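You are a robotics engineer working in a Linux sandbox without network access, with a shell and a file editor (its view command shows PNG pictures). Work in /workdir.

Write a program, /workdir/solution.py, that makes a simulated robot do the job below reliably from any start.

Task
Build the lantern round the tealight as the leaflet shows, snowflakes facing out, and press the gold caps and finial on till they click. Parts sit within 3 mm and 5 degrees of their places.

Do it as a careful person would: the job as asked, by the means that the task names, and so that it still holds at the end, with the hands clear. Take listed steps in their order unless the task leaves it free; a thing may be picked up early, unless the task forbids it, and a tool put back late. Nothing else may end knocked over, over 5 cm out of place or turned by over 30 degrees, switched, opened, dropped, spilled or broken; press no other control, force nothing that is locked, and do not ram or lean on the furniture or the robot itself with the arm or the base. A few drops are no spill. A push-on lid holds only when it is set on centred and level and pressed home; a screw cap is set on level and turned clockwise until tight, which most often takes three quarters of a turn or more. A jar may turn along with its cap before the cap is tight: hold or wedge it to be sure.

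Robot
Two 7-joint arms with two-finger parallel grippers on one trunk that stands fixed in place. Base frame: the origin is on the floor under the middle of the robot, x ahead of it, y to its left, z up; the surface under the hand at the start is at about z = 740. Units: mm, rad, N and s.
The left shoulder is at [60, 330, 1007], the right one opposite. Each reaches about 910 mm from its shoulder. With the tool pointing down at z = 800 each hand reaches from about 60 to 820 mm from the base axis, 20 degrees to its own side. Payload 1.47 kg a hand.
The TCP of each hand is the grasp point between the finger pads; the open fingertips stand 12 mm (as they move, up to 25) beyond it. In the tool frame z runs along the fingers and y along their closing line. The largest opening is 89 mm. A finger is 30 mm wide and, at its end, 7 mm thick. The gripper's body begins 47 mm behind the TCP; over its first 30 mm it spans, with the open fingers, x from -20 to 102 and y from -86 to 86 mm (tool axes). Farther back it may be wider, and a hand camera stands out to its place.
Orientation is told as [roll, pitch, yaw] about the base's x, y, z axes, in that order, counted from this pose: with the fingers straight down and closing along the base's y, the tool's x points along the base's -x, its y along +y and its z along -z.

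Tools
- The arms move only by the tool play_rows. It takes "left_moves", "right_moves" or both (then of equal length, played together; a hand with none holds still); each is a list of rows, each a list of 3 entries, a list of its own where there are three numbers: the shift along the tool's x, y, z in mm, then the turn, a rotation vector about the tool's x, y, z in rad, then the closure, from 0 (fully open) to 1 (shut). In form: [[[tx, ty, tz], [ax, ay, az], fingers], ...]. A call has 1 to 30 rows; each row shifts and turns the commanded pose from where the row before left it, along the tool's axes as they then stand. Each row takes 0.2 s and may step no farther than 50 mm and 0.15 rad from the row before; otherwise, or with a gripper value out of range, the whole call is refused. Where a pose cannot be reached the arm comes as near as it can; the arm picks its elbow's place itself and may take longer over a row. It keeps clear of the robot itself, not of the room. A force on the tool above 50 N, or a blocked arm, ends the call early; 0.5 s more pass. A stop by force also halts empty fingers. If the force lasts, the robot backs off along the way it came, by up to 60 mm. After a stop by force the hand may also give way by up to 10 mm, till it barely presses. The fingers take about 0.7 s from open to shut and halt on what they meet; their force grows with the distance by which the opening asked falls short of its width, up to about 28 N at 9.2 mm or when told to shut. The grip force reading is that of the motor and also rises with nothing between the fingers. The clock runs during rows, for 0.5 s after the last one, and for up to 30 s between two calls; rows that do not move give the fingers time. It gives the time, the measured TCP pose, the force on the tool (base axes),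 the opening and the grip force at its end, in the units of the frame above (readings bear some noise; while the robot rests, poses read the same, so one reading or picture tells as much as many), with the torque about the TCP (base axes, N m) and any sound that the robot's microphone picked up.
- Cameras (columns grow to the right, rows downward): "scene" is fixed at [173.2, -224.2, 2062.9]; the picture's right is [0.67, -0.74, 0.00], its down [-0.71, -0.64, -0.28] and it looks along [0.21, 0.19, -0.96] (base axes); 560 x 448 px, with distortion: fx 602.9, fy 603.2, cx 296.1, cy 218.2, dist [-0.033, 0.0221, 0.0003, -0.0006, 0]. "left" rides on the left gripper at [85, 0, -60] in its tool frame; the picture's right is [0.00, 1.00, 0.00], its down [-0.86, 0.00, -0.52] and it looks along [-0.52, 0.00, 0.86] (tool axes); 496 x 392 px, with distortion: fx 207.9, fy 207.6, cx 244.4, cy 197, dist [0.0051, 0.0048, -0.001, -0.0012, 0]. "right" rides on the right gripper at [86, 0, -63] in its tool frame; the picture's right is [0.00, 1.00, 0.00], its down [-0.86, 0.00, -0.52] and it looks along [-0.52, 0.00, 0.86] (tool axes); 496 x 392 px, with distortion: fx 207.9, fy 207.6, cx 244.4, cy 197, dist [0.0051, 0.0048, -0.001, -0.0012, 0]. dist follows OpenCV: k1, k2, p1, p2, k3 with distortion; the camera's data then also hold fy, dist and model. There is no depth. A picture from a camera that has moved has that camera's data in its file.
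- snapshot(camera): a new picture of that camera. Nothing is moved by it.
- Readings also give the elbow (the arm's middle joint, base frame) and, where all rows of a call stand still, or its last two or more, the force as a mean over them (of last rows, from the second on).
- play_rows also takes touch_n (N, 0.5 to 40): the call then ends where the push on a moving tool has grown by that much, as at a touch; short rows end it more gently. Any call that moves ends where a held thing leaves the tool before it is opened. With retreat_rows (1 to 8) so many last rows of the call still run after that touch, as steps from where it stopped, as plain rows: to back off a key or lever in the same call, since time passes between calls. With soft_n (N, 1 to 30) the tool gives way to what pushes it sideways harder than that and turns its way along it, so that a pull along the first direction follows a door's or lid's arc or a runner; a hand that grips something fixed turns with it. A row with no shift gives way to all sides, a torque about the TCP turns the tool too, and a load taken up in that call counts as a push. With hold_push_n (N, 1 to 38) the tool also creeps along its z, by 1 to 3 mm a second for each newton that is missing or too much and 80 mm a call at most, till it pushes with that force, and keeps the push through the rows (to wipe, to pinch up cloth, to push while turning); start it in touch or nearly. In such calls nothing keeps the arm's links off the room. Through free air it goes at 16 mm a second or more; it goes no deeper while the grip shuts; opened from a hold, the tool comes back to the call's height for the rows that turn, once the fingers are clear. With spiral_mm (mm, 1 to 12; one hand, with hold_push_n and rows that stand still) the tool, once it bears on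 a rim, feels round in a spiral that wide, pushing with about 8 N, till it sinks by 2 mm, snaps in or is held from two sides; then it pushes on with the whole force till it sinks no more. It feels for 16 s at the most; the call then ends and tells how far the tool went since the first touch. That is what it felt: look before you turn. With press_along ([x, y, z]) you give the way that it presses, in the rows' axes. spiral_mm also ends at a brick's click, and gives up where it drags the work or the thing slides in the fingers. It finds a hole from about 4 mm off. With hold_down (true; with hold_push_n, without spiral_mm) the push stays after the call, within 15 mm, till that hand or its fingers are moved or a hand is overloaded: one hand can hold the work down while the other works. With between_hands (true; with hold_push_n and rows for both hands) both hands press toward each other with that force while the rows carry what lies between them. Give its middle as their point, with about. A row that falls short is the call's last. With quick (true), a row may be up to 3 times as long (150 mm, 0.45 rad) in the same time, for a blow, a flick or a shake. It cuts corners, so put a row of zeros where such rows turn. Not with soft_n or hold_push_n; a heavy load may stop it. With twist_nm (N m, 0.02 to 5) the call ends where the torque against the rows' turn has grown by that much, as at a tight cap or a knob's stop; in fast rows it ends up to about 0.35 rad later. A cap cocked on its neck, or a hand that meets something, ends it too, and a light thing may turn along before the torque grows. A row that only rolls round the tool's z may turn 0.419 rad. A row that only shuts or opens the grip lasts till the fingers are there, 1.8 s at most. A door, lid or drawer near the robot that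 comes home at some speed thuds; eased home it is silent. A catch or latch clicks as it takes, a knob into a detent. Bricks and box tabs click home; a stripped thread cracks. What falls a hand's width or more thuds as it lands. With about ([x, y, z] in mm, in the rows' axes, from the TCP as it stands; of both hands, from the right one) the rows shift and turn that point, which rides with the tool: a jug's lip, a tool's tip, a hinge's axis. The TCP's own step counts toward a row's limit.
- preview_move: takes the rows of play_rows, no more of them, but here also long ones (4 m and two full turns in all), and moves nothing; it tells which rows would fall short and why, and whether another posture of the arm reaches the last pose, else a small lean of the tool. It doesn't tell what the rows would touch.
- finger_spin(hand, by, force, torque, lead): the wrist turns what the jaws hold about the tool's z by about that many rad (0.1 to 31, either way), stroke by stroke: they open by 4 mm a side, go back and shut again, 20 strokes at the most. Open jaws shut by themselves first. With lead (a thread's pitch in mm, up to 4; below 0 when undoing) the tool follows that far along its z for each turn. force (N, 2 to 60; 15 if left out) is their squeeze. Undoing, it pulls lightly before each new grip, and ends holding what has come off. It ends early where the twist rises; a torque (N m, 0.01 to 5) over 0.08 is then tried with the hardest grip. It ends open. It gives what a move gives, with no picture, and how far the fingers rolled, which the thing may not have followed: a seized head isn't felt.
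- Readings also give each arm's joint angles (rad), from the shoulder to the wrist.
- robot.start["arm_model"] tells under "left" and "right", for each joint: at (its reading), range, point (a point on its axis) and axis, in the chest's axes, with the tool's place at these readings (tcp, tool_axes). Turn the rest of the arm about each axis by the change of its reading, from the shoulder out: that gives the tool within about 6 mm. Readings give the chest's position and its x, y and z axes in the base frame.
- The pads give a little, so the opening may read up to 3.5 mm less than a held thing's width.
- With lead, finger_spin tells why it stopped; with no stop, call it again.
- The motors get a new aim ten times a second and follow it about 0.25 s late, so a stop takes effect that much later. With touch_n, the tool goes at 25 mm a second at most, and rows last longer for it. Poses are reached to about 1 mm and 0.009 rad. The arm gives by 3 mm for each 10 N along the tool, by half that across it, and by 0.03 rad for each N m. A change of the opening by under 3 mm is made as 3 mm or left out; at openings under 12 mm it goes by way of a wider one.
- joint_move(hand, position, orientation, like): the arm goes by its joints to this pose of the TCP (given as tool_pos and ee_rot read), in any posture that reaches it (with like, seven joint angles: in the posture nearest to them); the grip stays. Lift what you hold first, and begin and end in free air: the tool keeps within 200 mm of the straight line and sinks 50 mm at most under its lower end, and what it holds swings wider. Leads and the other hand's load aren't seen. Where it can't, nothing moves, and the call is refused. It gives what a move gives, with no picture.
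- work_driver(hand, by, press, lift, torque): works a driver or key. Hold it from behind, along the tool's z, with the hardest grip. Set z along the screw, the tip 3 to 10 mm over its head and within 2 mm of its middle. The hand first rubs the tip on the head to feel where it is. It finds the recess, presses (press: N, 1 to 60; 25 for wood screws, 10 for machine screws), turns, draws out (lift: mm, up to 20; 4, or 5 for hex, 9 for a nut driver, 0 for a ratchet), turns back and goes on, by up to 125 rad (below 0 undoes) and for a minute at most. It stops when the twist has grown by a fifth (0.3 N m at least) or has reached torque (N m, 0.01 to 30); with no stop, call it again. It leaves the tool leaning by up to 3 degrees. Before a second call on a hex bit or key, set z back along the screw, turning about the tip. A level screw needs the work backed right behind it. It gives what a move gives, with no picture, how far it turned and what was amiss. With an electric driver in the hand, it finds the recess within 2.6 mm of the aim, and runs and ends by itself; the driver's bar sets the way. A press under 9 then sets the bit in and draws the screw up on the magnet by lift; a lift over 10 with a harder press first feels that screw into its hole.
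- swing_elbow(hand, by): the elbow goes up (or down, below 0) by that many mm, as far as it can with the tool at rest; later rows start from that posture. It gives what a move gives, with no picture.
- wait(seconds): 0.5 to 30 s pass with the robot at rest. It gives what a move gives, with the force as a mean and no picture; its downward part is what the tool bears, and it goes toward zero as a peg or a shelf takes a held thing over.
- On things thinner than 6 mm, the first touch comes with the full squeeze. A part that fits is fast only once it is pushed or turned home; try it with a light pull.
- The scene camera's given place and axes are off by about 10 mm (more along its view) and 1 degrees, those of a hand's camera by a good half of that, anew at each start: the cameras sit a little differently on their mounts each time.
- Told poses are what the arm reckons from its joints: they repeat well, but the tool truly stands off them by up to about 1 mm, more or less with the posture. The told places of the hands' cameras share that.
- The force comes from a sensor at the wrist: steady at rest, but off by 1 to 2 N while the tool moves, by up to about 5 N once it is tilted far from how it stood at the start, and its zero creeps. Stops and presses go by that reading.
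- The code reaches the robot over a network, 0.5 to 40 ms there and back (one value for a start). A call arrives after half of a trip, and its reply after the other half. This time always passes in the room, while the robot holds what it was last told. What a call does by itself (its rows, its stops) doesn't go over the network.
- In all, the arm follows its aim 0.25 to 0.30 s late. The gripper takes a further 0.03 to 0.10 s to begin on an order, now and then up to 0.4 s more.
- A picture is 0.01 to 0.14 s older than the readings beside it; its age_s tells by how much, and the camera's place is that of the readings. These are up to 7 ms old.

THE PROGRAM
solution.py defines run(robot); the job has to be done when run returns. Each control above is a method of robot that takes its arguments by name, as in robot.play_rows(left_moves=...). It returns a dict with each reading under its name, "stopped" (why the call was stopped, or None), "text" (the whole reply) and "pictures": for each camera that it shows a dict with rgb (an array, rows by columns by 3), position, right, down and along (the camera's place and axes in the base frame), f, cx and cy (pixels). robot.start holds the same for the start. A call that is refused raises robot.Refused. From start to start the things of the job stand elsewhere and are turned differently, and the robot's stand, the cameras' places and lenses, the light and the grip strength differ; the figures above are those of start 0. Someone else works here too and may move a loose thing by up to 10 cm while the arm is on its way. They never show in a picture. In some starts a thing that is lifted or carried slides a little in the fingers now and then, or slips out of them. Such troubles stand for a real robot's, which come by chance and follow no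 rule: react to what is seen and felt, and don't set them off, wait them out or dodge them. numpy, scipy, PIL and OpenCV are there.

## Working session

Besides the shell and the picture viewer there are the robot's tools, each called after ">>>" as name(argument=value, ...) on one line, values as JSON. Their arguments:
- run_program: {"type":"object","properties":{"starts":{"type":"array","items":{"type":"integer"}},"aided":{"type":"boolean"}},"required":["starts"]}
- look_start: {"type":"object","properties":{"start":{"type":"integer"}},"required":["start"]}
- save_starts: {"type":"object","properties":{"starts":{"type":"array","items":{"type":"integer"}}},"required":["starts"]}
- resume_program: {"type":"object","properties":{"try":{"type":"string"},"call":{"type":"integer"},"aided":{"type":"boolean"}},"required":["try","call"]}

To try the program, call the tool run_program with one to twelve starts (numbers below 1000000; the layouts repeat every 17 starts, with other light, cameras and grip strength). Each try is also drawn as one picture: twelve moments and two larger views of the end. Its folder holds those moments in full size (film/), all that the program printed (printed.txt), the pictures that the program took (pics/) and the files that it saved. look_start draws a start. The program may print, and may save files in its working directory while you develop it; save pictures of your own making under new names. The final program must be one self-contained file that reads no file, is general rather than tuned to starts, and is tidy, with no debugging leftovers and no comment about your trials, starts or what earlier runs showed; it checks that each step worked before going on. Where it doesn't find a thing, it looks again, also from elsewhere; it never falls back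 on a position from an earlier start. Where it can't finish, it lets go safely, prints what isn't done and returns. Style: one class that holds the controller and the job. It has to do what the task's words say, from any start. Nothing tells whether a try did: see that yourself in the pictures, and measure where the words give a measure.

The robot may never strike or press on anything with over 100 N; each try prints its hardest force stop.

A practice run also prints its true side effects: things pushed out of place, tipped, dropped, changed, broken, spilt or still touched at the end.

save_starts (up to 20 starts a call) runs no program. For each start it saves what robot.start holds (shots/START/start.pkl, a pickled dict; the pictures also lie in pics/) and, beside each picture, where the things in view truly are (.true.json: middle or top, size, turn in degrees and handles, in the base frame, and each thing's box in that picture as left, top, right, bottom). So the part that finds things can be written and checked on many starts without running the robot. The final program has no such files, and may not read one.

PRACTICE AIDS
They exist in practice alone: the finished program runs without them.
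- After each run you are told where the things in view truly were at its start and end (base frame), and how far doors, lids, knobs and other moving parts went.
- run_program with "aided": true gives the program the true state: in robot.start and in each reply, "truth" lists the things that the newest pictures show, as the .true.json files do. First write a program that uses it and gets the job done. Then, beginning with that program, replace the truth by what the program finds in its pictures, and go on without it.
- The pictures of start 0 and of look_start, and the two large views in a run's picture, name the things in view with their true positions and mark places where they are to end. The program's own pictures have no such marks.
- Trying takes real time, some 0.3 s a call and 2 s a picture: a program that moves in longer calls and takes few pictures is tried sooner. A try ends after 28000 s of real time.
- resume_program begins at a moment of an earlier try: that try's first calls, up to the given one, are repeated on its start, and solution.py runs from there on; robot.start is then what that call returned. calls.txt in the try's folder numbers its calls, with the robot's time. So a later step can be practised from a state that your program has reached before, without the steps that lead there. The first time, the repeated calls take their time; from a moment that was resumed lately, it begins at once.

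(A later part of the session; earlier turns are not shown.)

View /workdir/pics/a.png

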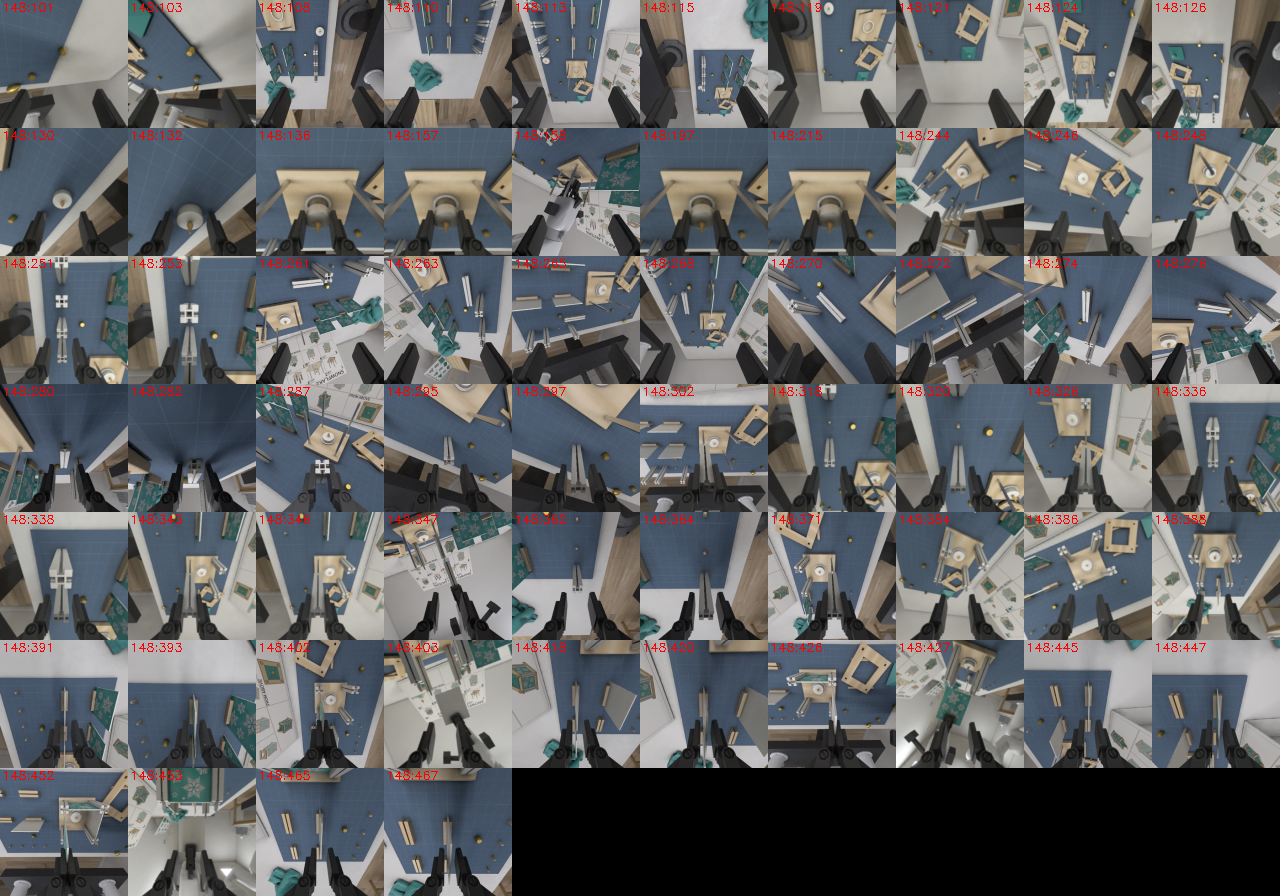

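View /workdir/pics/b.png

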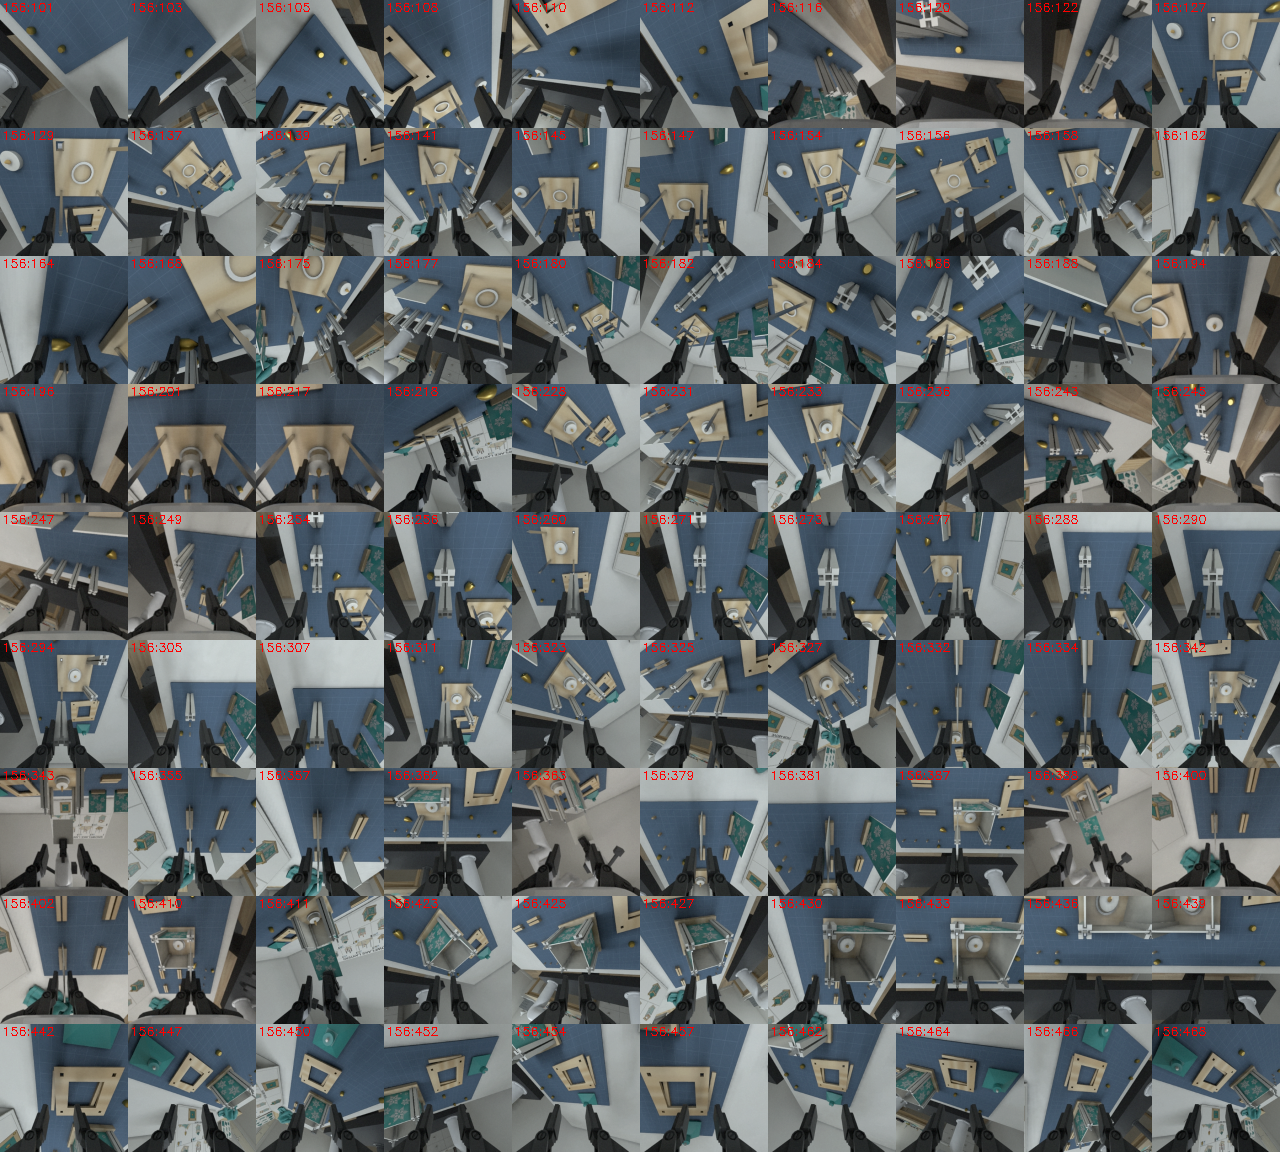

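```bash
cd /workdir && cmp solution.py bak/i/final.txt && echo SAME && python3 -c "import ast;ast.parse(open('solution.py').read());print('parses')" && wc -l solution.py && grep -nE "open\(|pickle|truth|imwrite|np\.load|np\.save" solution.py | head; grep -nE "^class |^def " solution.py
```

```text
SAME
parses
2253 solution.py
36:class Trouble(Exception):
42:def pose(place=(0, 0, 0), turn=(0, 0, 0)):
52:def up(height):
56:def yawed(angle):
60:def pitched(angle):
64:def round_about(count):
69:def turn_of(frame):
75:def apply(frame, points):
79:def unit(vectors):
83:def apart(first, second):
89:def between(first, second, count):
96:def box(x, y, z, margin=0.0):
104:def grown(boxes, margin):
110:def beam(start, end, half):
120:def box_gaps(first, second, enough):
137:def clearance(moving, fixed, enough=15.0):
153:def lowest(boxes):
158:def within(points, boxes):
163:def box_planes(boxes):
170:def blocked(points, eye, solids):
182:def fingertip(opening):
187:def finger_boxes(opening):
203:def hand_boxes(opening):
212:def make_arm(model, start):
227:def forward(arm, joints):
238:def postures(arm, tools):
270:def arm_boxes(arm, joints, carried):
280:def lathe(profile, sides=24, at=(0, 0)):
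287:def corners(block):
291:def make_shape(solids, marks=(), spacing=4.0):
315:def surface(kind, count, chance):
327:def make_grasps(width, spots, tilts, depths, sideways=(0,), flips=(0,), extra=0.0, frame=EYE):
342:def endwise(length, depths):
348:def edgewise():
358:def withdrawn(kind, tools, distance):
363:def probes(colours, inside, outside=(), turns=1):
372:def either_way_up(height, turns):
377:def lying(middle, height, tilt=90, headings=12):
382:def both(*sizes):
386:def make_kinds():
507:def link(value, shift=0.0, turn=0.0):
513:def chained(chain):
520:def project(view, points):
531:def in_picture(view, pixels, rim=4):
535:def sample(image, pixels):
541:def outline(view, shape, placed, covers):
553:def nearest_edges(view, pixels, normals, reach):
572:def edge_equations(sight, free, reach):
596:def fit(sights, reaches=(6, 4, 3, 2, 2)):
623:def world_chain(view, play=0.5):
628:def support(sights):
636:def table_colour(views):
645:def colours_of(view):
664:def silhouette(view, boxes):
677:def votes(views, points, doubt=0.5):
688:def flame(views, place):
693:def overlap(sights, colours):
708:def coverage(views, kind, chance):
729:class ColourMaps(dict):
801:class LanternBuilder:
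2252:def run(robot):
```

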